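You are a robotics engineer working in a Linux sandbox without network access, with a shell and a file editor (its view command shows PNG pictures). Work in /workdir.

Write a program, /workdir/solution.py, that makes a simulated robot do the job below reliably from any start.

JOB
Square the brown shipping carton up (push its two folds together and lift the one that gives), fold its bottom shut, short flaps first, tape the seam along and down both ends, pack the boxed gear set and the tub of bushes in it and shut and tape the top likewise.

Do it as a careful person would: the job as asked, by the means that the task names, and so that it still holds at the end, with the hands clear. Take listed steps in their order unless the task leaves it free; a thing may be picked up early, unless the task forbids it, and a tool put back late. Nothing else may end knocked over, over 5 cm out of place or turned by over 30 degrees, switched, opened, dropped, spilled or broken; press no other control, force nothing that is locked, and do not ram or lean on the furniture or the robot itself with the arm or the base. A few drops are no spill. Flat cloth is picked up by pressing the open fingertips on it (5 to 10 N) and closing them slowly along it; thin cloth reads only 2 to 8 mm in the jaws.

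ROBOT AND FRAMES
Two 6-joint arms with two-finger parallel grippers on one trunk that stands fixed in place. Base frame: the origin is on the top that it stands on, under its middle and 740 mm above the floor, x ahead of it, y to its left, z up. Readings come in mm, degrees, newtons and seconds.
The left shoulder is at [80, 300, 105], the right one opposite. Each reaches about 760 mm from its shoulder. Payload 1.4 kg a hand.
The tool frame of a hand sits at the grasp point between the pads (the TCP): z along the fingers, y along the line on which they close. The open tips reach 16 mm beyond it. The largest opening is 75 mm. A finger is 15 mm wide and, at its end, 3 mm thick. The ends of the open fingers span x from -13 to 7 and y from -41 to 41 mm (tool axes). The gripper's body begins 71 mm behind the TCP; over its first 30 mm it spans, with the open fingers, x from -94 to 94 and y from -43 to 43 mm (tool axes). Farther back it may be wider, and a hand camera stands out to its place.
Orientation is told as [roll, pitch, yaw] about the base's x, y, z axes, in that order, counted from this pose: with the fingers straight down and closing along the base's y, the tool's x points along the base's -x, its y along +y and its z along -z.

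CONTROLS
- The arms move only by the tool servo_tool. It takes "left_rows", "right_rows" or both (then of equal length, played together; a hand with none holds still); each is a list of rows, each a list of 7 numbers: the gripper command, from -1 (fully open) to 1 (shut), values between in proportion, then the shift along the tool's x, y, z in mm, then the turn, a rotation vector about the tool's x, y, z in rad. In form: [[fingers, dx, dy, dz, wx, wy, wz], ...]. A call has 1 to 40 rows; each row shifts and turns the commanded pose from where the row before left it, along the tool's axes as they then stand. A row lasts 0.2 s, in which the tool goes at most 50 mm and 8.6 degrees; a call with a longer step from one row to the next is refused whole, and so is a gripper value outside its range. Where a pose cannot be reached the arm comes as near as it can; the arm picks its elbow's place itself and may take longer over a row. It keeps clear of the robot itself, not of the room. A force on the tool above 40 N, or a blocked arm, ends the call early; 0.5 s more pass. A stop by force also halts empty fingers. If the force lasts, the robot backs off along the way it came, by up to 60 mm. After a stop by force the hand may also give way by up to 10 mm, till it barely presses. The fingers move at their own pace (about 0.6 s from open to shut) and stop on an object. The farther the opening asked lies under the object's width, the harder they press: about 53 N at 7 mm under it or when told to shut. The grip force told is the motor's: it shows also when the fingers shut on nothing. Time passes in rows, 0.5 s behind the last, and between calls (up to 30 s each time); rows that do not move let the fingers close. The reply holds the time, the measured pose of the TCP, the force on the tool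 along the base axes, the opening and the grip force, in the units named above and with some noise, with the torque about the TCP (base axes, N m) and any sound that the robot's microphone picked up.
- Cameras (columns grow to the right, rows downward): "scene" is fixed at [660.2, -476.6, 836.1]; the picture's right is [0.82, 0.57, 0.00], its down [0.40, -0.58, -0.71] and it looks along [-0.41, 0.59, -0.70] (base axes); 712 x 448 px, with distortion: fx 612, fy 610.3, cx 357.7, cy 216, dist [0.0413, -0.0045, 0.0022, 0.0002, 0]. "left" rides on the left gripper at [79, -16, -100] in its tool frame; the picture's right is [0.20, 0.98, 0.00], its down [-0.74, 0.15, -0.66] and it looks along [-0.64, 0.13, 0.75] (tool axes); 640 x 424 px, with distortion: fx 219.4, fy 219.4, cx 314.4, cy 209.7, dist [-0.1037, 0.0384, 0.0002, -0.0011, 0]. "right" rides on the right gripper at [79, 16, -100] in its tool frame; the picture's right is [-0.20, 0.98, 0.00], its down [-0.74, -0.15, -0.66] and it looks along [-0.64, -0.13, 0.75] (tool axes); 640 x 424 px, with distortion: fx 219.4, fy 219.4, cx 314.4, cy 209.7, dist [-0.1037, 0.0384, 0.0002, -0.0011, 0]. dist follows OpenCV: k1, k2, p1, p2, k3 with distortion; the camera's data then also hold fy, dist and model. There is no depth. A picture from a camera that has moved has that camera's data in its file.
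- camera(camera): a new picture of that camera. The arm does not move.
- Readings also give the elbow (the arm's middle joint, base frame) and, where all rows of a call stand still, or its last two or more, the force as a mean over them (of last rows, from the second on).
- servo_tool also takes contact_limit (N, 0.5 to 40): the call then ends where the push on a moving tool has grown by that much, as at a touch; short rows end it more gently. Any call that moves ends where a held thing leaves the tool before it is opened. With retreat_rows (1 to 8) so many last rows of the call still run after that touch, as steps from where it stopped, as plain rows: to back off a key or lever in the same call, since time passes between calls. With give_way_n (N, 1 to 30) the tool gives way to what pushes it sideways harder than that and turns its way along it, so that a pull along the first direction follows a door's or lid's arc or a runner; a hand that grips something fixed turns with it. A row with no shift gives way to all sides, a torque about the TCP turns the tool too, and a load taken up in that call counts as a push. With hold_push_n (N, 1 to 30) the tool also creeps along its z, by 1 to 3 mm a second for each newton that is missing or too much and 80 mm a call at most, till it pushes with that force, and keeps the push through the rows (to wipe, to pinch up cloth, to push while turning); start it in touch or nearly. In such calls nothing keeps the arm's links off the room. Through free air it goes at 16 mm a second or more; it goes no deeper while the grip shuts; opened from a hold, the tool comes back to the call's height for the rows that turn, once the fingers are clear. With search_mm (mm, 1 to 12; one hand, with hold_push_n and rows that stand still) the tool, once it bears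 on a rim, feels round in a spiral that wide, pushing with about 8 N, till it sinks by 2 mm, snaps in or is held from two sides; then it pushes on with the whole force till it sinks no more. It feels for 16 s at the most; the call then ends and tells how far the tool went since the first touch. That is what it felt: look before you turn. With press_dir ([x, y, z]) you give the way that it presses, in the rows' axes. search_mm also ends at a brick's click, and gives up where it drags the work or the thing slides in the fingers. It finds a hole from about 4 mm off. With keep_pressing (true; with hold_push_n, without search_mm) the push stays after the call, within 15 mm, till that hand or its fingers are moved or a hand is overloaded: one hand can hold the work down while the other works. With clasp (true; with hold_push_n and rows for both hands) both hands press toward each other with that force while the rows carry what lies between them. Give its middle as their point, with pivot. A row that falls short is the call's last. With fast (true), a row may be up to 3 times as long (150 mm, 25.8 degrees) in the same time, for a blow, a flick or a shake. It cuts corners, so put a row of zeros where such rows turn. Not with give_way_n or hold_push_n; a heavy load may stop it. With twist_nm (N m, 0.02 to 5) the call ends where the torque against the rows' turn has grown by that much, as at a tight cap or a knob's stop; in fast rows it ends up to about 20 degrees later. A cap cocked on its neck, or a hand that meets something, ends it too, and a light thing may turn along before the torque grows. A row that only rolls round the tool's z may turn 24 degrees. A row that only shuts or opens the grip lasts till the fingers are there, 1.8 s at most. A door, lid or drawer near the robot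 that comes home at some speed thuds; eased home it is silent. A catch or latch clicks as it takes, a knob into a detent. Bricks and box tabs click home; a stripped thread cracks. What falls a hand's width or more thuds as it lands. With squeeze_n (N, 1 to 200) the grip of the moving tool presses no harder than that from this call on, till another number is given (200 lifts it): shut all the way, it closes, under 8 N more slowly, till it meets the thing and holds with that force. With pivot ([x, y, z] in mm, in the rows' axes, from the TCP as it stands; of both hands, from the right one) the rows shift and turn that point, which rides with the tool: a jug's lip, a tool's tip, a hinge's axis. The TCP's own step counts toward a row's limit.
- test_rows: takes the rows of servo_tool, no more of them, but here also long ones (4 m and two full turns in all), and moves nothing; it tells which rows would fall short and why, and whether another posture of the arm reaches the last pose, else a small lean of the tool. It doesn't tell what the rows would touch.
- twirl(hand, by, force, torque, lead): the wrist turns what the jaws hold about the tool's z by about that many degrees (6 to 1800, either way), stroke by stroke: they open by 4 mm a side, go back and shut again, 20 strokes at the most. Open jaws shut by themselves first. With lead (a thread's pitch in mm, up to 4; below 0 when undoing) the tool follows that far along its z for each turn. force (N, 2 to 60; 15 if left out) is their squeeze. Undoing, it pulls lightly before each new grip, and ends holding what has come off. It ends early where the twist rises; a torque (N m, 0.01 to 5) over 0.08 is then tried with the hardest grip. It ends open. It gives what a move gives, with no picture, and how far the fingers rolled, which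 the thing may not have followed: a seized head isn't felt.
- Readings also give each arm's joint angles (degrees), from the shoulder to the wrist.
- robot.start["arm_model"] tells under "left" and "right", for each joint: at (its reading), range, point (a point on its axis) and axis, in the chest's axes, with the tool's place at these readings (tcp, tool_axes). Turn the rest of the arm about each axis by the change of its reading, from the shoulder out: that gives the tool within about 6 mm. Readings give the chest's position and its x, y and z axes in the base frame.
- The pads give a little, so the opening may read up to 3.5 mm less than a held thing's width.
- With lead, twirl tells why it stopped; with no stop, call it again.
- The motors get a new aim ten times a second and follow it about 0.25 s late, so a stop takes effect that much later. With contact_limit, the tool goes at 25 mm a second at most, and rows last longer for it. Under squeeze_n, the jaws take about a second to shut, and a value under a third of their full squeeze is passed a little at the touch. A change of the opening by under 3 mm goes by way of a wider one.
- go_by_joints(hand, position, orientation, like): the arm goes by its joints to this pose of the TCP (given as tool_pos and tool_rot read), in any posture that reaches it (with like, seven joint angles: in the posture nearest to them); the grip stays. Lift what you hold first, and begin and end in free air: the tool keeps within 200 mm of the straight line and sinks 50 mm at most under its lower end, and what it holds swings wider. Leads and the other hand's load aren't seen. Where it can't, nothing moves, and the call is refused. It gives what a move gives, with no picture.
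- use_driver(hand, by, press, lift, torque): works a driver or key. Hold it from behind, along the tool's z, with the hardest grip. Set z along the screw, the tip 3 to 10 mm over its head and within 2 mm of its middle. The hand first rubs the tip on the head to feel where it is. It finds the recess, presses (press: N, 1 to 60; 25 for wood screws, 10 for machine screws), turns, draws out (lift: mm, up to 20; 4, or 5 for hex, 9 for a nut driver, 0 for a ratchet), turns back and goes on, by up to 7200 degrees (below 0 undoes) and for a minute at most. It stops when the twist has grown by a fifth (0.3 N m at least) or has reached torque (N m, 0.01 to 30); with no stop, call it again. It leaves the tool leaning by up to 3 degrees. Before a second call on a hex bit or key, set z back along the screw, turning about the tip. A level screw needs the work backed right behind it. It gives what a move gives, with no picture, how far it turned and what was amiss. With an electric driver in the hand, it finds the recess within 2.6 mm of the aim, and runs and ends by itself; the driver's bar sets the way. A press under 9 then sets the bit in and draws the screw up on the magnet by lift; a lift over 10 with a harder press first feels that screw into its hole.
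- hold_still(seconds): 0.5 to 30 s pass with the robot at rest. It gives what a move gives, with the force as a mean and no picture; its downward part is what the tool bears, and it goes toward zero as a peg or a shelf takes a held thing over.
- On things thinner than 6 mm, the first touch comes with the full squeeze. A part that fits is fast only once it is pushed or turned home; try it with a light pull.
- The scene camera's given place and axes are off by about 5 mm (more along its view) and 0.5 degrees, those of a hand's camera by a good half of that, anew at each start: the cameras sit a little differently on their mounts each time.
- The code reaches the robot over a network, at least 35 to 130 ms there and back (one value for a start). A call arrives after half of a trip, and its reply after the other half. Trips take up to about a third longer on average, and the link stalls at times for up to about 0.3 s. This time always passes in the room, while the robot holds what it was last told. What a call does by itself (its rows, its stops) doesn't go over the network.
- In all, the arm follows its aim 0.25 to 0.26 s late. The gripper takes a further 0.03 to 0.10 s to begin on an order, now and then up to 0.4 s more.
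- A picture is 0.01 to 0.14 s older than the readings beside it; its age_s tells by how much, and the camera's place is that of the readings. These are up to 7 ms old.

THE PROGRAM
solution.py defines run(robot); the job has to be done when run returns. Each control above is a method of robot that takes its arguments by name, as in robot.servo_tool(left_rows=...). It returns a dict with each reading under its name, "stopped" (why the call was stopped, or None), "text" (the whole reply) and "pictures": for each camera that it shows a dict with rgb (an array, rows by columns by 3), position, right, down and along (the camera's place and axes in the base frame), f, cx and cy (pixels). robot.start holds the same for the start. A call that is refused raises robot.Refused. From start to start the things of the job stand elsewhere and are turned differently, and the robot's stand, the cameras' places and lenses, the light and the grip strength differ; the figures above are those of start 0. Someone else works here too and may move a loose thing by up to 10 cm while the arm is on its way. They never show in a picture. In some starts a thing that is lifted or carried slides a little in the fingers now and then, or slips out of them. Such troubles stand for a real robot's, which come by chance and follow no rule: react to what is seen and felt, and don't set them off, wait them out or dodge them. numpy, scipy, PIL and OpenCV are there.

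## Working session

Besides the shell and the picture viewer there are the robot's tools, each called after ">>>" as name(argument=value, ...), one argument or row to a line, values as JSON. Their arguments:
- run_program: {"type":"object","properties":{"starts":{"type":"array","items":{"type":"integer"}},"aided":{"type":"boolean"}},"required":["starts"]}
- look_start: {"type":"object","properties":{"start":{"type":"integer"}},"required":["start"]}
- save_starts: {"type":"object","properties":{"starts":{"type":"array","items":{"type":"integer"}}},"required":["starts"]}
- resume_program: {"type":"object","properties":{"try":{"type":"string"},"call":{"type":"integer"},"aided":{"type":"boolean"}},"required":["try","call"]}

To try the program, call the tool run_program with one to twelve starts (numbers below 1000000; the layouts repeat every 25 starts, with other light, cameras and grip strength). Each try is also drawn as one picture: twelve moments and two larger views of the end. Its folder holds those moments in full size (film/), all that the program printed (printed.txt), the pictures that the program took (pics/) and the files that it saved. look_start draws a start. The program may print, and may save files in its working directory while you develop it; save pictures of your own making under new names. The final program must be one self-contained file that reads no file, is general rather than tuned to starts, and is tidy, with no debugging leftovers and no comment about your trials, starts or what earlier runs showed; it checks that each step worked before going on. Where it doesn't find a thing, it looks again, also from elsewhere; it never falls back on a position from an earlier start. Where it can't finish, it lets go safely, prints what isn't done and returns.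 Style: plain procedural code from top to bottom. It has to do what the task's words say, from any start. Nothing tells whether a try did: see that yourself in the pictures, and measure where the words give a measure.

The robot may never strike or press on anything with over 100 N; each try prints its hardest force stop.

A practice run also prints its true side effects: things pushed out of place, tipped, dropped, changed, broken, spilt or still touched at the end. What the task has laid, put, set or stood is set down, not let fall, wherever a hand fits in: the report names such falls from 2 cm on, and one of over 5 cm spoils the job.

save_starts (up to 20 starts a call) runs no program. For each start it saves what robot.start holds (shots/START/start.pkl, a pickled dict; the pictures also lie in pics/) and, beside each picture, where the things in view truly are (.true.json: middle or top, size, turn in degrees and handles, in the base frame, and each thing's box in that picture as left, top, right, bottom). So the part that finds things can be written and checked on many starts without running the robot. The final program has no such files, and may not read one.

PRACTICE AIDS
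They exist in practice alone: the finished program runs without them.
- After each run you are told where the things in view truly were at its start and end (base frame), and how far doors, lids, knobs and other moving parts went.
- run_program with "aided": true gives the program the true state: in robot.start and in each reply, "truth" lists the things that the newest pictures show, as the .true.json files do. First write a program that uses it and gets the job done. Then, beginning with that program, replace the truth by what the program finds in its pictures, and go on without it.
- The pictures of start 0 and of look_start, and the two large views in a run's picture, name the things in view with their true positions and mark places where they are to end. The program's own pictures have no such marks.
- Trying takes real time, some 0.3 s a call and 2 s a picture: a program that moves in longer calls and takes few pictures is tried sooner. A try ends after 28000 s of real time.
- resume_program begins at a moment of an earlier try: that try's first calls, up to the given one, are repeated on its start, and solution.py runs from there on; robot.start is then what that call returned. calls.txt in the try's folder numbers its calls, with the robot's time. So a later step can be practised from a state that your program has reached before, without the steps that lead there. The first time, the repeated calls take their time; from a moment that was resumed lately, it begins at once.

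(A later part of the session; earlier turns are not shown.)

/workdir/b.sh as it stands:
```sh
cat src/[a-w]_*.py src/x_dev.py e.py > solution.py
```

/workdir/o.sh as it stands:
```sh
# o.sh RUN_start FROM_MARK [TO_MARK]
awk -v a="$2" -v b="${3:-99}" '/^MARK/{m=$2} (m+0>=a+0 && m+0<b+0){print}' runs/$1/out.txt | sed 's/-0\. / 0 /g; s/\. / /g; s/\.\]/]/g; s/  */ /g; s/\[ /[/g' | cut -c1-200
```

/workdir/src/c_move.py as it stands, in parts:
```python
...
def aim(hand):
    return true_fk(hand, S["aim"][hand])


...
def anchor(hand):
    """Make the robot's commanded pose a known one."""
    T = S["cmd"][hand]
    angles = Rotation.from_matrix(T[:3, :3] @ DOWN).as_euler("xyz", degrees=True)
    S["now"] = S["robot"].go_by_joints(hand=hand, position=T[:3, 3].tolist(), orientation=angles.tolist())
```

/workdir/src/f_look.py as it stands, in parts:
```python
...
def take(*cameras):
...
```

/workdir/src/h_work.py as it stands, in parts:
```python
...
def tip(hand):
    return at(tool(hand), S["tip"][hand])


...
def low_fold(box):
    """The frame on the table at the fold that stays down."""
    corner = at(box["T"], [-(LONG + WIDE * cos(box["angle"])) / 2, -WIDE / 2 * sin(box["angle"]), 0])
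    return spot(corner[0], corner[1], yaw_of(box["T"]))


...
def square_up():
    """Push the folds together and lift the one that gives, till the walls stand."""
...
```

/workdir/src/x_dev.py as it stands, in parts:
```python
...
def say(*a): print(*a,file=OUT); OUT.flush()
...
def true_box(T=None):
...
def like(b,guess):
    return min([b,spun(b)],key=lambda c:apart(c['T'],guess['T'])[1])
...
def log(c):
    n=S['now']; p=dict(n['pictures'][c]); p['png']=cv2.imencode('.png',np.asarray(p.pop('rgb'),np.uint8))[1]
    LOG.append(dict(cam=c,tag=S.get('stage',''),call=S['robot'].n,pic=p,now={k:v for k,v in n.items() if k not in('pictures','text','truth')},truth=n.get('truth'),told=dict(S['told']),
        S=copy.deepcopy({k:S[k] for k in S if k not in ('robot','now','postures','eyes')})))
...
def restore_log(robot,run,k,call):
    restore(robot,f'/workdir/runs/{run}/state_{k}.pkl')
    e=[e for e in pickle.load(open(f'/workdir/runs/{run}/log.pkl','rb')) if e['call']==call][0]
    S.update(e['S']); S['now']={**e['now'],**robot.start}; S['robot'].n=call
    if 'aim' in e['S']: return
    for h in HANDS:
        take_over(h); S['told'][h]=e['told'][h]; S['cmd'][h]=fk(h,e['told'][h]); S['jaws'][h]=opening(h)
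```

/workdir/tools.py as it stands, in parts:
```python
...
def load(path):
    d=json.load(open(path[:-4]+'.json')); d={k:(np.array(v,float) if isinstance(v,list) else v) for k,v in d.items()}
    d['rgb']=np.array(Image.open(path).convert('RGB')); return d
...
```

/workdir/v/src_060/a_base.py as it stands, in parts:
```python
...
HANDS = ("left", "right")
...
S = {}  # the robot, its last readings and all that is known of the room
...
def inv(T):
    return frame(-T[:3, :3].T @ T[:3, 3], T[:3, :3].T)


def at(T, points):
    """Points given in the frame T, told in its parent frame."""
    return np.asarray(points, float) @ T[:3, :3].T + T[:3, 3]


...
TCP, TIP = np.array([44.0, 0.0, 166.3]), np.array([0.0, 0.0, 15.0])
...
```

```bash
cd /workdir && cat > sq.sh <<'E'
sh o.sh $1 ${2:-2} ${3:-3} | grep -v '^ F\|^easiest' | awk '/^squeeze/{printf "%s/%s/%s:%s ",$2,$3,$4,$5; n=1; next} {if(n)print ""; n=0; print}' | sed 's/\[[-0-9 ]*\]$//; s/\[0 0 0 0 0 0 0 -*0\]//' | cut -c1-${4:-230}
E
for s in 14 6; do echo "== $s"; sh sq.sh 069_start$s | head -24; done; echo == 22; sh sq.sh 069_start22 | head -16;  for s in 0 2 4 9 17; do echo "== $s"; sh sq.sh 069_start$s | grep '/'; done
```

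```text
== 14
MARK 2 call 87 t 169.4
 V 0.94 [167 164 7] yaw 89 a 2  | err [2 -1 0] 0.6 0.0 
 97 192.6 l aim [235 20 11] d [-6 5 -3] push [1.9 -2.1 -4.3] 74.8 
 98 193.8 l aim [241 15 11] d [-8 5.1 -3.6] push [2.1 -2 -3.3] 74.8 
 99 194.8 l aim [235 20 11] d [-2.2 -0.8 -0.9] push [0.2 0.5 -2.9] 74.7 
 V 0.96 [227 61 7] yaw 94 a 2  | err [0 -1 0] 0.7 -0.0 
12/3/46:50.9 
 120 239.3 l aim [242 51 136] d [2.4 -27.8 -7.4] push [1.4 1 0.4] 0.2 
 T [227 51 6] rpy [90 0 95] a 2.0 
 T [227 51 6] rpy [90 0 95] a 2.0 
 126 251.4 l aim [243 41 145] d [0.4 5.1 -15.3] push [0.1 0.5 0.8] 35.6 
 T [227 51 6] rpy [90 0 95] a 2.0 
 T [227 51 6] rpy [90 0 95] a 2.0 
 130 275.0 l aim [247 -21 99] d [-7.4 21.6 -33.8] push [-0.1 0.9 1.5] 35.6 
 T [227 51 6] rpy [90 0 95] a 2.0 
 131 278.4 l aim [239 90 147] d [0 3.4 -9.7] push [0.2 1.6 2.6] 35.6 
 T [227 51 6] rpy [90 0 95] a 2.0 
 V 0.79 [227 51 4] yaw 94 a 180 [0 -1 1 0 0 0 0 -0] | err [0 0 -3] 0.6 178.2 
== 6
MARK 2 call 83 t 162.5
 V 0.93 [134 -171 7] yaw -100 a 2  | err [13 2 0] 0.8 -0.0 
 96 189.7 r aim [215 -20 11] d [-18.9 -15.1 -2.7] push [3.3 3.1 -6.9] 74.9 
 97 191.7 r aim [235 -4 11] d [-18.8 -11.3 -2.8] push [3.4 2.7 -5.4] 74.9 
 98 192.6 r aim [234 -8 11] d [-14 -5.1 0.5] push [2.8 2.2 -5.8] 74.9 
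 100 194.8 r aim [215 -20 11] d [3.9 5.4 0.8] push [-0.9 -0.4 -5.6] 74.8 
 V 0.98 [208 -63 7] yaw -98 a 2  | err [11 4 0] 1.3 -0.0 
 112 211.5 r aim [215 -60 11] d [-2.1 0.2 -0.7] push [2.1 0.8 -5.6] 74.9 
 113 212.5 r aim [215 -60 11] d [-1.7 0 -0.6] push [0.2 0.2 -5.4] 74.9 
 V 0.98 [209 -61 7] yaw -95 a 2  | err [10 4 0] 1.2 -0.0 
 125 230.3 r aim [215 -60 11] d [-0.9 -0.7 -0.5] push [2.1 0.3 -5.4] 74.8 
 126 231.3 r aim [215 -60 11] d [-1.1 -0.4 -0.5] push [0.2 0.1 -5.4] 74.9 
 V 0.97 [214 -59 7] yaw -94 a 2  | err [11 4 0] 1.0 -0.0 
12/3/46:49.7 
 147 276.9 r aim [240 -49 136] d [7 29 -7.2] push [1 -0.3 -0.9] 0.2 
 T [202 -53 6] rpy [90 0 -94] a 2.0 
 T [202 -53 6] rpy [90 0 -94] a 2.0 
 153 288.7 r aim [240 -41 145] d [3 -7 -16.6] push [-0.7 1.4 -1.9] 36.0 
 T [202 -53 6] rpy [90 0 -94] a 2.0 
 T [202 -53 6] rpy [90 0 -94] a 2.0 
 157 312.0 r aim [244 22 99] d [-3.8 -21.5 -31.7] push [-0.5 0.6 -0.6] 36.0 
 T [202 -53 6] rpy [90 0 -94] a 2.0 
 158 315.4 r aim [237 -90 147] d [0.7 -4.6 -7.1] push [0 0.7 -0.6] 36.0 
 T [202 -53 6] rpy [90 0 -94] a 2.0 
== 22
MARK 2 call 68 t 142.7
 V 0.96 [119 -100 7] yaw -112 a 2  | err [-1 3 0] 1.0 -0.0 
 78 168.2 r aim [205 -20 11] d [-14.1 -16.7 3.6] push [3.6 2.7 -7.3] 74.9 
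 79 170.0 r aim [219 -2 11] d [-21 -28.1 3.1] push [4.3 3.8 -7.3] 74.9 
 80 171.4 r aim [227 9 11] d [-20.4 -29.8 3.4] push [4 4.1 -7.4] 74.9 
 81 172.3 r aim [205 -20 11] d [1.7 -3.7 4 ] push [-0.3 0.5 -6.3] 74.9 
 V 0.9 [201 -59 7] yaw -99 a 2  | err [-2 3 0] 0.9 -0.0 
 92 187.8 r aim [205 -60 11] d [-5.1 -3.1 3.9] push [2.8 0 -7.2] 74.7 
 93 188.8 r aim [210 -57 11] d [-10.6 -7.3 3.9] push [3.5 0.6 -7.8] 74.7 
 94 189.8 r aim [216 -53 11] d [-12.7 -10.8 3.9] push [3.7 1 -8.3] 74.7 
 96 191.7 r aim [205 -60 11] d [-1.4 -4.4 3.8] push [0.2 0.6 -7 ] 75.2 
 V 0.82 [207 -59 7] yaw -97 a 2  | err [-1 3 0] 0.7 -0.0 
 110 210.9 r aim [205 -60 11] d [-0.4 0.4 4.4] push [-1.4 -0.9 -5.9] 75.3 
 111 211.8 r aim [205 -60 11] d [-2.3 -0.4 4.2] push [-1.2 -0.9 -5.8] 75.2 
 112 212.8 r aim [205 -60 11] d [-1.7 -1.4 4.2] push [0.1 0.2 -5.7] 75.2 
 V 0.78 [206 -59 7] yaw -96 a 2  | err [-1 3 0] 0.9 -0.0 
== 0
12/3/46:0.9 16/3/49:7.0 19/3/52:18.6 
== 2
12/3/46:51.4 
12/3/46:17.8 
== 4
12/3/46:-0.3 16/3/49:0.7 19/3/52:1.8 20/3/42:2.1 21/3/32:19.5 
== 9
12/3/46:0.9 16/3/49:1.9 19/3/52:19.5 
== 17
12/3/46:48.6 
12/3/46:16.7 
```

```bash
cd /workdir && cat > li.py <<'E'
import pickle,sys
for a in sys.argv[1:]:
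    run,t=a.split(':'); L=pickle.load(open('runs/'+run.replace('_','_start')+'/log.pkl','rb'))
    print(run,' '.join(f"{i}:{e['call']}{e['cam'][0]}" for i,e in enumerate(L) if str(e['tag']) in t.split(',') and (i+1==len(L) or L[i+1]['call']>e['call']+1)))
E
python3 li.py 069_14:2 069_2:2 069_17:2 069_6:2
cat > e.py <<'E'
class Done(Exception): pass
def trial(robot):
    global through
    restore_log(robot,'069_start14',2,106)
    for h in HANDS: anchor(h)
    T0=through; n=[0]
    def each(paths,pushes=None,**o):
        m=max(len(p) for p in paths.values())
        for i in range(0,m,4):
            P=pushes and {h:np.linspace(S['push'][h][:3],p,(m-i+3)//4+1)[1] for h,p in pushes.items()}
            T0({h:p[i:i+4] for h,p in paths.items()},P,**o); take('scene'); b=like(true_box(),S['box']); F=inv(low_fold(S['box']))
            say(S['robot'].n,*[f"{h[0]} {at(F,tip(h)).round(0)} aim {at(F@aim(h),TIP).round(0)} f{(F[:3,:3]@S['now'][h+'_ft_force']).round(0)}" for h in HANDS],'folds',*at(F@b['T'],[[-180,-2.6,0],[180,2.6,0]]).round(0),round(b['angle']))
        n[0]+=1
        if n[0]>6: raise Done
    through=each
    square_up()
E
sh b.sh
```

```text
069_14 32:92r 35:106r 38:137r
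069_2 32:90r 35:104r 38:120r 41:151r 44:166r 47:197r
069_17 32:76r 35:90r 38:121r 41:136r 44:167r
069_6 32:88r 35:107r 38:120r 41:133r 44:164r 47:187r 50:192r 53:208r 56:239r 59:253r 62:284r 65:301r 68:332r 71:369r 74:374r
```

>>> resume_program(
  try="069_start14",
  call=106,
  aided=true,
)

```text
start 14: the program ran to its end; ended at 228 s after 29 calls; force stops 0; side effects: none; picture: runs/073_start14/film.png
truly, at the start (base frame, mm): brown shipping carton middle [165.0, 90.0, 2.0], turned 90.0 degrees; boxed gear set middle [292.0, -169.0, 18.0], turned 140.0 degrees; brown shipping carton inside top [207.0, 90.0, 79.0], turned 90.0 degrees; tub of bushes middle [83.0, -92.0, 19.0], turned 27.0 degrees; brown shipping carton back bottom flap middle [251.0, 240.0, 11.0], turned to 0.0 degrees (shut 90.0, open 0.0); brown shipping carton back wall middle [165.0, 240.0, 11.0], turned to 178.0 degrees (shut 90.0, open 0.0); blue plug middle [275.0, -494.0, 7.0], turned -90.0 degrees; brown shipping carton front bottom flap middle [251.0, 90.0, 2.0], turned to 0.0 degrees (shut 90.0, open 0.0); brown shipping carton left bottom flap middle [247.0, 60.0, 8.0], turned to 0.0 degrees (shut 90.0, open 0.0); blue plug middle [275.0, -546.0, 7.0], turned -90.0 degrees; brown shipping carton back top flap middle [79.0, 240.0, 11.0], turned to 0.0 degrees (shut 90.0, open 0.0); brown shipping carton left wall middle [165.0, 60.0, 8.0], turned to 2.0 degrees (shut 90.0, open 0.0); red tape gun middle [136.0, 491.0, 29.0], turned -170.0 degrees; blue motor lead middle [151.0, -520.0, 3.0]; brown shipping carton front top flap middle [79.0, 90.0, 2.0], turned to 0.0 degrees (shut 90.0, open 0.0); brown shipping carton left top flap middle [83.0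, 60.0, 8.0], turned to 0.0 degrees (shut 90.0, open 0.0)
truly, at the end (base frame, mm): brown shipping carton middle [228.0, -25.0, 2.0], turned 94.0 degrees; boxed gear set middle [282.0, -338.0, 18.0], turned 92.0 degrees; brown shipping carton inside top [270.0, -22.0, 79.0], turned 94.0 degrees; brown shipping carton left wall middle [230.0, -55.0, 8.0], turned to 2.0 degrees (shut 90.0, open 0.0); brown shipping carton back wall middle [218.0, 124.0, 11.0], turned to 178.0 degrees (shut 90.0, open 0.0); brown shipping carton back bottom flap middle [304.0, 130.0, 11.0], turned to 0.0 degrees (shut 90.0, open 0.0); brown shipping carton left bottom flap middle [312.0, -50.0, 8.0], turned to 0.0 degrees (shut 90.0, open 0.0); brown shipping carton left top flap middle [148.0, -61.0, 9.0], turned to -0.9 degrees (shut 90.0, open 0.0); brown shipping carton front bottom flap middle [314.0, -19.0, 2.0], turned to 0.3 degrees (shut 90.0, open 0.0); brown shipping carton front top flap middle [142.0, -31.0, 3.0], turned to 0.8 degrees (shut 90.0, open 0.0); brown shipping carton back top flap middle [132.0, 119.0, 11.0], turned to 0.7 degrees (shut 90.0, open 0.0); red tape gun middle [136.0, 491.0, 29.0], turned -170.0 degrees; carton leaflet middle [-214.0, 165.0, 133.0], turned 90.0 degrees
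truly, parts that move: brown shipping carton back bottom flap turns from 90 (shut) to 0 (open) degrees: 0 at the start, 0 to 0 on the way, 0 at the end; brown shipping carton back wall turns from 90 (shut) to 0 (open) degrees: 178 at the start, 171.9 to 178 on the way, 178 at the end; brown shipping carton front bottom flap turns from 90 (shut) to 0 (open) degrees: 0 at the start, 0 to 0.3 on the way, 0.3 at the end; brown shipping carton left bottom flap turns from 90 (shut) to 0 (open) degrees: 0 at the start, 0 to 0 on the way, 0 at the end; brown shipping carton back top flap turns from 90 (shut) to 0 (open) degrees: 0 at the start, 0 to 5.8 on the way, 0.7 at the end; brown shipping carton left wall turns from 90 (shut) to 0 (open) degrees: 2 at the start, 2 to 8.1 on the way, 2 at the end; brown shipping carton front top flap turns from 90 (shut) to 0 (open) degrees: 0 at the start, 0 to 4.9 on the way, 0.8 at the end; brown shipping carton left top flap turns from 90 (shut) to 0 (open) degrees: 0 at the start, -4 to 0 on the way, -0.9 at the end
```

```bash
cd /workdir && sh o.sh 073_start14 0 | cut -c1-170 | head -40
```

```text
113 l [380 1 14] aim [379 0 14] f[1 -1 2] r [-17 -1 15] aim [-15 0 14] f[-2 -1 4] folds [2 -8 4] [361 24 9] 2
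115 l [378 2 2] aim [378 0 3] f[1 0 2] r [-14 -1 4] aim [-12 0 3] f[-1 -1 2] folds [2 -8 4] [361 24 9] 2
117 l [379 0 2] aim [378 0 3] f[1 1 3] r [-14 0 -1] aim [-9 0 -2] f[-8 -1 16] folds [2 -8 4] [361 24 9] 2
119 l [367 -1 2] aim [365 0 3] f[-1 3 -1] r [-14 0 -1] aim [-9 0 -2] f[-7 -2 17] folds [2 -8 4] [361 24 9] 2
121 l [355 1 0] aim [352 0 2] f[1 4 -1] r [-14 0 -1] aim [-9 0 -2] f[-8 -1 17] folds [-6 -9 4] [353 25 9] 2
123 l [350 1 1] aim [346 0 2] f[2 4 -0] r [-14 0 -1] aim [-9 0 -2] f[-8 0 18] folds [-10 -10 4] [348 25 9] 2
125 l [349 0 2] aim [346 0 2] f[5 4 -0] r [-13 0 -1] aim [-9 0 -2] f[-13 2 20] folds [-11 -6 4] [348 25 9] 2
 F 126 [7, 26] each
127 l [347 -3 29] aim [344 0 31] f[6 0 -4] r [-13 0 -1] aim [-9 0 -2] f[-13 1 22] folds [-12 -1 5] [346 23 34] 2
129 l [345 -1 47] aim [342 0 52] f[5 0 -5] r [-13 0 -1] aim [-9 0 -2] f[-12 1 22] folds [-14 1 16] [344 23 43] 8
131 l [314 -7 80] aim [337 0 82] f[2 3 -3] r [-13 0 -0] aim [-9 0 -2] f[-10 0 19] folds [-10 0 4] [349 24 9] 2
133 l [306 -7 85] aim [335 0 89] f[2 3 -3] r [-13 0 -1] aim [-9 0 -2] f[-10 0 19] folds [-10 0 4] [349 24 9] 2
135 l [289 -11 85] aim [335 0 89] f[3 3 -2] r [-13 0 -1] aim [-9 0 -2] f[-12 0 20] folds [-10 0 4] [349 24 9] 2
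EXC Done() run:2345 > trial:2449 > square_up:1376 > straight:393 > each:2447
real 40
```

```bash
cd /workdir && for s in 6 22; do echo "== $s"; sh sq.sh 069_start$s | grep '/\|^ V\|EXC' | cut -c1-130; done; grep places runs/069_start*/out.txt; sh o.sh 069_start6 0 1 | head -3 | cut -c1-250;  sh o.sh 069_start22 0 1 | grep table
```

```text
== 6
 V 0.93 [134 -171 7] yaw -100 a 2  | err [13 2 0] 0.8 -0.0 
 V 0.98 [208 -63 7] yaw -98 a 2  | err [11 4 0] 1.3 -0.0 
 V 0.98 [209 -61 7] yaw -95 a 2  | err [10 4 0] 1.2 -0.0 
 V 0.97 [214 -59 7] yaw -94 a 2  | err [11 4 0] 1.0 -0.0 
12/3/46:49.7 
 V 0.97 [214 -50 6] yaw -93 a 2  | err [12 3 -0] 1.0 -0.4 
12/3/46:48.7 
EXC NoWay('a pose is out of reach') attempt:2270 > square:2141 > square_up:1392 > through:2375 > through:384
 V 0.97 [211 -40 7] yaw -93 a 2  | err [10 4 0] 1.0 -0.0 
 V 0.97 [211 -40 7] yaw -93 a 2  | err [10 4 0] 1.1 -0.0 
 V 0.98 [214 -55 7] yaw -92 a 2  | err [11 4 0] 0.9 -0.0 
12/3/46:50.5 
 V 0.97 [214 -44 6] yaw -91 a 2  | err [11 3 -0] 1.0 -0.4 
 V 0.98 [213 -55 7] yaw -90 a 2  | err [10 4 0] 0.9 -0.0 
12/3/46:49.6 
 V 0.97 [214 -44 6] yaw -90 a 1  | err [12 3 -1] 1.0 -0.7 
 V 0.98 [213 -60 7] yaw -91 a 2  | err [10 4 0] 0.9 -0.0 
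12/3/46:48.2 
 V 0.98 [213 -48 7] yaw -92 a 2  | err [12 3 0] 0.9 -0.0 
12/3/46:48.8 
EXC Trouble('the walls do not stay up') attempt:2270 > square:2142
 V 0.92 [213 -38 4] yaw -90 a 180 [0 0 0 0 0 -1 0 1] | err [14 2 -2] 2.7 177.6 
 V 0.87 [213 -38 4] yaw -91 a 180 [0 0 1 0 0 -2 0 1] | err [13 3 -2] 2.1 177.7 
== 22
 V 0.96 [119 -100 7] yaw -112 a 2  | err [-1 3 0] 1.0 -0.0 
 V 0.9 [201 -59 7] yaw -99 a 2  | err [-2 3 0] 0.9 -0.0 
 V 0.82 [207 -59 7] yaw -97 a 2  | err [-1 3 0] 0.7 -0.0 
 V 0.78 [206 -59 7] yaw -96 a 2  | err [-1 3 0] 0.9 -0.0 
 V 0.77 [208 -59 5] yaw -96 a 0 [0 0 0 0 0 0 -1 -0] | err [1 2 -2] 1.1 -1.6 
 V 0.79 [203 -59 7] yaw -94 a 2  | err [-2 3 0] 0.9 -0.0 
12/3/46:48.3 
 V 0.86 [203 -50 7] yaw -94 a 2  | err [-1 3 0] 0.8 -0.0 
12/3/46:48.0 
EXC Trouble('the walls do not stay up') attempt:2270 > square:2142
 V 0.91 [202 -40 5] yaw -93 a 0  | err [0 2 -2] 1.2 -1.5 
 V 0.86 [200 -39 7] yaw -94 a 2  | err [-3 2 0] 0.9 -0.0 
 V 0.76 [208 -55 4] yaw -92 a 0  | err [1 3 -2] 0.9 -1.7 
12/3/46:47.0 
 V 0.9 [207 -45 4] yaw -92 a 0 [0 0 0 0 0 0 -1 -0] | err [1 2 -2] 1.2 -1.8 
 V 0.79 [204 -55 7] yaw -91 a 2  | err [-3 3 0] 0.6 -0.0 
12/3/46:47.1 
 V 0.9 [205 -46 4] yaw -91 a 0 [0 0 0 0 0 0 -1 -0] | err [0 2 -2] 1.1 -1.8 
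 V 0.81 [204 -57 7] yaw -91 a 2  | err [-3 3 0] 0.6 -0.0 
12/3/46:46.6 
 V 0.87 [203 -47 7] yaw -91 a 2  | err [-3 3 0] 0.7 -0.0 
12/3/46:49.0 
EXC Trouble('the walls do not stay up') attempt:2270 > square:2142
 V 0.9 [204 -39 4] yaw -91 a 0 [0 0 0 0 0 0 -1 -0] | err [0 2 -2] 1.1 -1.8 
 V 0.86 [201 -39 7] yaw -92 a 2  | err [-2 3 0] 0.8 -0.0 
 V 0.85 [208 -56 4] yaw -90 a 0  | err [0 2 -2] 0.8 -1.7 
12/3/46:46.2 
 V 0.83 [204 -47 7] yaw -90 a 2  | err [-3 3 0] 0.7 -0.0 
12/3/46:48.8 
 V 0.87 [205 -38 3] yaw -90 a 180 [0 0 0 0 0 -1 0 1] | err [1 2 -3] 2.0 178.4 
runs/069_start0/out.txt:places [250.  90.] 235
runs/069_start14/out.txt:places [250.  90.] 235
runs/069_start17/out.txt:places [225.5 112.5] 225
runs/069_start2/out.txt:places [250.  90.] 235
runs/069_start22/out.txt:places [201. 135.] 205
runs/069_start4/out.txt:places [250.  90.] 235
runs/069_start6/out.txt:places [250.  90.] 215
runs/069_start9/out.txt:places [250.  90.] 235
cal 0.37 {'scene': array([91, 90]), 'left': array([100, 91, 73, 91, 77, 60, 69, 88, 93, 84, 87, 100]), 'right': array([100, 93, 62, 78, 87, 62, 55, 93, 86, 89, 89, 56])}
cal 0.14 {'scene': array([100, 100]), 'left': array([100, 98, 96, 87, 97, 98, 94, 96, 96, 97, 97, 100]), 'right': array([100, 93, 100, 79, 98, 92, 89, 98, 96, 90, 89, 100])}
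find gear set [180 203.3] 44 [-1.1 -1.3 1.5] 0.64 0.63
table [285.7 -57.4] [339.6 594.2] leaflet [437.7 70.6] -87 0.73
```

```bash
cd /workdir; ls; wc -l src/*.py; cat e.py; cat b.sh
```

```text
b.sh
e.py
ed.py
li.py
lib.py
o.sh
out.txt
p.py
pics
q.py
r.py
runs
s.sh
shots
solution.py
sq.sh
src
start0
t1.py
t10.py
t11.py
t12.py
t13.py
t14.py
t15.py
t15b.py
t16.py
t17.py
t2.py
t20.py
t21.py
t3.py
t4.py
t5.py
t6.py
t7.py
t8.py
t9.py
tools.py
tp.sh
v
   166 src/a_base.py
    78 src/b_see.py
   207 src/c_move.py
   172 src/d_plan.py
    74 src/e_things.py
   283 src/f_look.py
   299 src/g_find.py
   156 src/h_work.py
    85 src/i_turn.py
   139 src/j_fold.py
   160 src/k_tape.py
   279 src/m_pack.py
   194 src/p_job.py
   141 src/x_dev.py
  2433 total
class Done(Exception): pass
def trial(robot):
    global through
    restore_log(robot,'069_start14',2,106)
    for h in HANDS: anchor(h)
    T0=through; n=[0]
    def each(paths,pushes=None,**o):
        m=max(len(p) for p in paths.values())
        for i in range(0,m,4):
            P=pushes and {h:np.linspace(S['push'][h][:3],p,(m-i+3)//4+1)[1] for h,p in pushes.items()}
            T0({h:p[i:i+4] for h,p in paths.items()},P,**o); take('scene'); b=like(true_box(),S['box']); F=inv(low_fold(S['box']))
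            say(S['robot'].n,*[f"{h[0]} {at(F,tip(h)).round(0)} aim {at(F@aim(h),TIP).round(0)} f{(F[:3,:3]@S['now'][h+'_ft_force']).round(0)}" for h in HANDS],'folds',*at(F@b['T'],[[-180,-2.6,0],[180,2.6,0]]).round(0),round(b['angle']))
        n[0]+=1
        if n[0]>6: raise Done
    through=each
    square_up()
cat src/[a-w]_*.py src/x_dev.py e.py > solution.py
```

```bash
cd /workdir; cat src/a_*.py src/c_*.py
```

```text
from functools import partial

import cv2
import numpy as np
from scipy.ndimage import gaussian_filter
from scipy.spatial.transform import Rotation

HANDS = ("left", "right")
SIDE = {"left": 1.0, "right": -1.0}
OTHER = {"left": "right", "right": "left"}
EX, EY, EZ = np.eye(3)
DOWN = np.diag([-1.0, 1.0, -1.0])

S = {}  # the robot, its last readings and all that is known of the room


class Trouble(Exception):
    """A step could not be done."""


class NoWay(Trouble):
    """A pose cannot be reached; nothing has moved."""


# ---------------------------------------------------------------- frames

def unit(v):
    v = np.asarray(v, float)
    return v / np.linalg.norm(v, axis=-1, keepdims=True)


def wrap(deg):
    return (deg + 180.0) % 360.0 - 180.0


def sin(deg):
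    return np.sin(np.radians(deg))


def cos(deg):
    return np.cos(np.radians(deg))


def atan2(y, x):
    return np.degrees(np.arctan2(y, x))


def rx(deg):
    c, s = cos(deg), sin(deg)
    return np.array([[1, 0, 0], [0, c, -s], [0, s, c]])


def ry(deg):
    c, s = cos(deg), sin(deg)
    return np.array([[c, 0, s], [0, 1, 0], [-s, 0, c]])


def rz(deg):
    c, s = cos(deg), sin(deg)
    return np.array([[c, -s, 0], [s, c, 0], [0, 0, 1]])


def turn(vector):
    """Rotation matrix of a rotation vector in radians."""
    return cv2.Rodrigues(np.asarray(vector, float))[0]


def turn_vector(R):
    return Rotation.from_matrix(R).as_rotvec()


def frame(p=(0, 0, 0), R=None):
    T = np.eye(4)
    T[:3, 3] = p
    if R is not None:
        T[:3, :3] = R
    return T


def inv(T):
    return frame(-T[:3, :3].T @ T[:3, 3], T[:3, :3].T)


def at(T, points):
    """Points given in the frame T, told in its parent frame."""
    return np.asarray(points, float) @ T[:3, :3].T + T[:3, 3]


def between(A, B, t):
    R = A[:3, :3] @ turn(t * turn_vector(A[:3, :3].T @ B[:3, :3]))
    return frame(A[:3, 3] + t * (B[:3, 3] - A[:3, 3]), R)


def apart(A, B):
    """Distance (mm) and angle (degrees) between two poses."""
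    c = (np.trace(A[:3, :3].T @ B[:3, :3]) - 1) / 2
    return np.linalg.norm(A[:3, 3] - B[:3, 3]), np.degrees(np.arccos(np.clip(c, -1, 1)))


def pointing(z, x):
    """Tool axes with the fingers along z and the camera's side toward x."""
    z = unit(z)
    y = unit(np.cross(z, x))
    return np.column_stack([np.cross(y, z), y, z])


# ---------------------------------------------------------------- kinematics

UPPER, FORE, FORE_BEND, WRIST = 264.0, 252.2, 13.76, 74.0
TCP, TIP = np.array([44.0, 0.0, 166.3]), np.array([0.0, 0.0, 15.0])
Q_MIN = np.array([-148.0, -88.0, 2.0, -88.0, -88.0, -118.0])
Q_MAX = np.array([148.0, 118.0, 175.0, 88.0, 88.0, 118.0])


def foot(hand):
    return np.array([60.0, 300.0 * SIDE[hand], 105.0])


def chain(hand, q):
    """Tool pose, and a point and the axis of each joint."""
    R1 = rz(q[0])
    shoulder = foot(hand) + 20.0 * R1[:, 0]
    elbow = shoulder + UPPER * (R1 @ ry(q[1]))[:, 2]
    fore = elbow + FORE * (R1 @ ry(q[1] + q[2] - FORE_BEND))[:, 2]
    R4 = R1 @ ry(q[1] + q[2] + q[3])
    wrist = fore + WRIST * R4[:, 2]
    R = R4 @ rx(-q[4]) @ rz(q[5])
    points = np.array([foot(hand), shoulder, elbow, fore, wrist, wrist])
    axes = np.array([EZ, R1[:, 1], R1[:, 1], R1[:, 1], -R4[:, 0], R[:, 2]])
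    return frame(wrist + R @ TCP, R), points, axes


def fk(hand, q):
    return chain(hand, q)[0]


def ik(hand, T):
    """Joint angles for a tool pose, and how many degrees the tightest joint has to spare."""
    R = T[:3, :3]
    w = T[:3, 3] - R @ TCP - foot(hand)
    q1 = atan2(w[1], w[0])
    L = rz(-q1) @ R
    q5 = np.degrees(np.arcsin(np.clip(L[1, 2], -1, 1)))
    pitch = (atan2(L[0, 2], L[2, 2]) + 40.0) % 360.0 - 40.0
    M = rx(q5) @ ry(-pitch) @ L
    r = np.hypot(w[0], w[1]) - 20.0 - WRIST * sin(pitch)
    z = w[2] - WRIST * cos(pitch)
    c = (r * r + z * z - UPPER ** 2 - FORE ** 2) / (2 * UPPER * FORE)
    bend = np.degrees(np.arccos(np.clip(c, -1, 1)))
    q2 = atan2(r, z) - atan2(FORE * sin(bend), UPPER + FORE * cos(bend))
    q3 = bend + FORE_BEND
    q = np.array([q1, q2, q3, pitch - q2 - q3, q5, atan2(M[1, 0], M[0, 0])])
    spare = min((q - Q_MIN).min(), (Q_MAX - q).min(), bend - 10.0 - 100.0 * max(c - 1, 0))
    return q, spare


def joints(hand):
    a = S["now"][hand + "_joint angles"]
    s = SIDE[hand]
    return np.array([-s * a[0], a[1], a[3], a[4], s * (a[5] - 90.0), -s * a[6]])


def read_pose(hand):
    R = Rotation.from_euler("xyz", S["now"][hand + "_tool_rot"], degrees=True).as_matrix()
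    return frame(S["now"][hand + "_tool_pos"], R @ DOWN)


# ---------------------------------------------------------------- where the arms truly are

STIFFNESS = np.radians([80.0, 80.0, 80.0, 10.0, 10.0, 10.0])  # N m a degree
DRAG = np.array([0.33, 0.22, 0.27, 0.85, 0.9, 0.8])  # degrees by which a moving joint without load trails
MID_POSTURE = np.array([0.0, 0.0, 100.0, 70.0, 0.0, 0.0])


def nudge(x):
    """A small change of pose from three shifts (mm) and three turns (degrees)."""
    return frame(x[:3], turn(np.radians(x[3:6])))


def joint_torques(hand, q, force, point=(0, 0, 0), torque=(0, 0, 0)):
    """Torques in the joints from a force (base axes) at a point of the tool."""
    T, p, a = chain(hand, q)
    return ((np.cross(at(T, point) - p, force) / 1000.0 + torque) * a).sum(1)


def weight_torques(hand, q):
    T, p, a = chain(hand, q)
    middles = np.array([p[0], (p[1] + p[2]) / 2, (p[2] + p[3]) / 2, (p[3] + p[4]) / 2 + 40 * a[4], p[4],
                        at(T, [-40, 0, -95])])
    weights = np.triu(np.tile([0.0, 11.8, 9.8, 4.4, 3.4, 6.9], (6, 1)))
    lever = weights @ middles - weights.sum(1)[:, None] * p
    return (lever[:, 0] * a[:, 1] - lever[:, 1] * a[:, 0]) / 1000.0


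def error_terms(hand, q, trailing=np.zeros(6)):
    """What the joints' errors grow with: nothing, load, play, the last move's way, and the angle."""
    g = weight_torques(hand, q)
    return np.array([np.ones(6), g, np.tanh(g / 0.03), np.tanh(3 * trailing),
                     sin(q - MID_POSTURE), cos(q - MID_POSTURE) - 1])


def stand(hand, errors):
    return frame(foot(hand)) @ nudge(errors[6]) @ frame(-foot(hand))


def true_fk(hand, q, terms=None, errors=None):
    errors = S["errors"][hand] if errors is None else errors
    terms = error_terms(hand, q) if terms is None else terms
    return stand(hand, errors) @ fk(hand, q + (terms * errors[:6]).sum(0))


def true_ik(hand, T):
    errors = S["errors"][hand]
    q, spare = ik(hand, inv(stand(hand, errors)) @ T)
    q = q - (error_terms(hand, q) * errors[:6]).sum(0)
    return q, min(spare + 6.0, (q - Q_MIN).min(), (Q_MAX - q).min())


def tool(hand):
    q = joints(hand)
    return true_fk(hand, q, error_terms(hand, q, S["told"][hand] - q))


def aim(hand):
    return true_fk(hand, S["aim"][hand])


def opening(hand):
    return S["now"][hand + "_opening"]


# ---------------------------------------------------------------- moving

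def take_over(hand):
    """Go on from the pose that is read, which the robot holds after a stop."""
    S["cmd"][hand] = read_pose(hand)
    S["told"][hand] = joints(hand)
    S["aim"][hand] = joints(hand)
    S["trim"][hand] = np.zeros(6)
    S["way"][hand] = np.zeros(6)
    S["push"][hand] = np.zeros(6)


def drag(hand, q):
    return DRAG + 0.145 * np.abs(weight_torques(hand, q) + lead(hand, q, S["push"][hand]) * STIFFNESS)


def lead(hand, q, push):
    """Degrees by which the command must lead q to bear the load and to give the push."""
    weight, middle = S["load"][hand]
    torques = joint_torques(hand, q, weight * EZ, middle) + joint_torques(hand, q, push[:3], S["tip"][hand], push[3:])
    return torques / STIFFNESS - 0.03 * weight_torques(hand, q)


def send(told, **options):
    """Command lists of joint angles for one hand or both."""
    count = max(len(qs) for qs in told.values())
    last = {h: S["told"][h] for h in told}
    pose = {h: S["cmd"][h] for h in told}
    steps = []
    for k in range(count):
        goal = {h: np.clip(qs[min(k, len(qs) - 1)], Q_MIN + 2.5, Q_MAX - 2.5) for h, qs in told.items()}
        for parts in range(1, 60):
            qs = [{h: last[h] + (goal[h] - last[h]) * (i + 1) / parts for h in told} for i in range(parts)]
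            poses = [{h: fk(h, q[h]) for h in told} for q in qs]
            far, angle = np.max([apart(a[h], b[h]) for a, b in zip([pose] + poses, poses) for h in told], axis=0)
            if far < 48 and angle < 8.3:
                break
        steps += zip(qs, poses)
        last, pose = goal, poses[-1]
    for k in range(0, len(steps), 40):
        rows = {h + "_rows": [] for h in told}
        for q, T in steps[k:k + 40]:
            for h in told:
                D = inv(S["cmd"][h]) @ T[h]
                rows[h + "_rows"].append([1 - S["jaws"][h] / 37.5, *D[:3, 3].tolist(), *turn_vector(D[:3, :3]).tolist()])
                S["cmd"][h], S["told"][h] = T[h], q[h]
        S["now"] = S["robot"].servo_tool(**rows, **options)
        S["heard"] += "".join(line for line in S["now"]["text"].split("\n") if line.startswith("heard"))
        if S["now"]["stopped"] or "out of reach" in S["now"]["text"]:
            for h in told:
                take_over(h)
            raise Trouble("the robot stopped short (%s)" % (S["now"]["stopped"] or "out of reach"))


def follow(paths, pushes=None, **options):
    """Take the hands through lists of joint angles, leading them for friction, load and push."""
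    told = {}
    for h, path in paths.items():
        wanted = np.asarray((pushes or {}).get(h, S["push"][h]), float)
        wanted = np.pad(wanted, [(0, 0)] * (wanted.ndim - 1) + [(0, 6 - wanted.shape[-1])])
        if wanted.ndim == 1:
            wanted = np.linspace(S["push"][h], wanted, len(path) + 1)[1:]
        told[h] = []
        for q, push in zip(path, wanted):
            S["way"][h] = np.clip(S["way"][h] + (q - S["aim"][h]) / 0.3, -1, 1)
            S["aim"][h], S["push"][h] = q, push
            told[h].append(q + drag(h, q) * S["way"][h] + S["trim"][h] + lead(h, q, push))
    send(told, **options)


def through(paths, pushes=None, **options):
    """Take the hands through lists of tool poses."""
    solved = {h: [true_ik(h, T) for T in path] for h, path in paths.items()}
    if min(spare for path in solved.values() for _, spare in path) < -4:
        raise NoWay("a pose is out of reach")
    follow({h: [q for q, _ in path] for h, path in solved.items()}, pushes, **options)


def straight(goals, step=25.0, pushes=None, least=1, **options):
    """Move the tools in straight lines, by so many mm a row."""
    start = {h: aim(h) for h in goals}
    far, angle = np.max([apart(start[h], T) for h, T in goals.items()], axis=0)
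    n = int(max(least, np.ceil(far / step), np.ceil(angle / min(7.0, step / 2))))
    through({h: [between(start[h], T, (i + 1) / n) for i in range(n)] for h, T in goals.items()}, pushes, **options)


def settle(*hands, within=1.5, tries=3):
    """Trim the commands till free hands rest where they are aimed."""
    for _ in range(tries):
        off = [h for h in hands if apart(fk(h, joints(h)) @ frame(S["tip"][h]), fk(h, S["aim"][h]) @ frame(S["tip"][h]))[0] > within]
        if not off:
            return
        for h in off:
            miss = S["aim"][h] - joints(h)
            way = np.where(np.abs(miss) > 0.12, np.sign(miss), S["way"][h])
            S["trim"][h] += np.clip(miss, -3, 3) * np.where(way * S["way"][h] > 0.9, 0.9, 0.3)
            S["way"][h] = way
        follow({h: [S["aim"][h]] for h in off})


def jaws(widths, **options):
    """Open or shut the fingers to these widths."""
    S["jaws"].update(widths)
    send({h: [S["told"][h]] * 2 for h in widths}, **options)


def wait(seconds):
    S["now"] = S["robot"].hold_still(seconds=seconds)


def felt_torques(hand):
    """Torques in the joints from what the hand pushes on, beyond its load and the friction."""
    q = joints(hand)
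    return (S["told"][hand] - q - lead(hand, q, np.zeros(6)) - drag(hand, q) * S["way"][hand]) * STIFFNESS


def felt_push(hand):
    """The force with which the hand's working point pushes."""
    q = joints(hand)
    J = np.column_stack([joint_torques(hand, q, e, S["tip"][hand]) for e in np.eye(3)])
    doubt = drag(hand, q) * STIFFNESS
    A = J / doubt[:, None]
    return np.linalg.solve(A.T @ A + 0.01 * np.eye(3), A.T @ (felt_torques(hand) / doubt))


def begin(robot):
    S.update(robot=robot, now=robot.start, taped=[], fetched=[], heard="")
    for name in ("cmd", "told", "aim", "trim", "way", "push", "jaws", "load", "tip", "errors", "held", "things", "tint", "eyes", "holds"):
        S[name] = {}
    for h in HANDS:
        take_over(h)
        S["jaws"][h], S["load"][h], S["tip"][h] = 75.0, (0.0, np.zeros(3)), np.zeros(3)
        S["errors"][h], S["held"][h], S["holds"][h] = np.zeros((8, 6)), np.zeros((0, 4)), None
    S["errors"]["scene"] = np.zeros(6)


def anchor(hand):
    """Make the robot's commanded pose a known one."""
    T = S["cmd"][hand]
    angles = Rotation.from_matrix(T[:3, :3] @ DOWN).as_euler("xyz", degrees=True)
    S["now"] = S["robot"].go_by_joints(hand=hand, position=T[:3, 3].tolist(), orientation=angles.tolist())
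```

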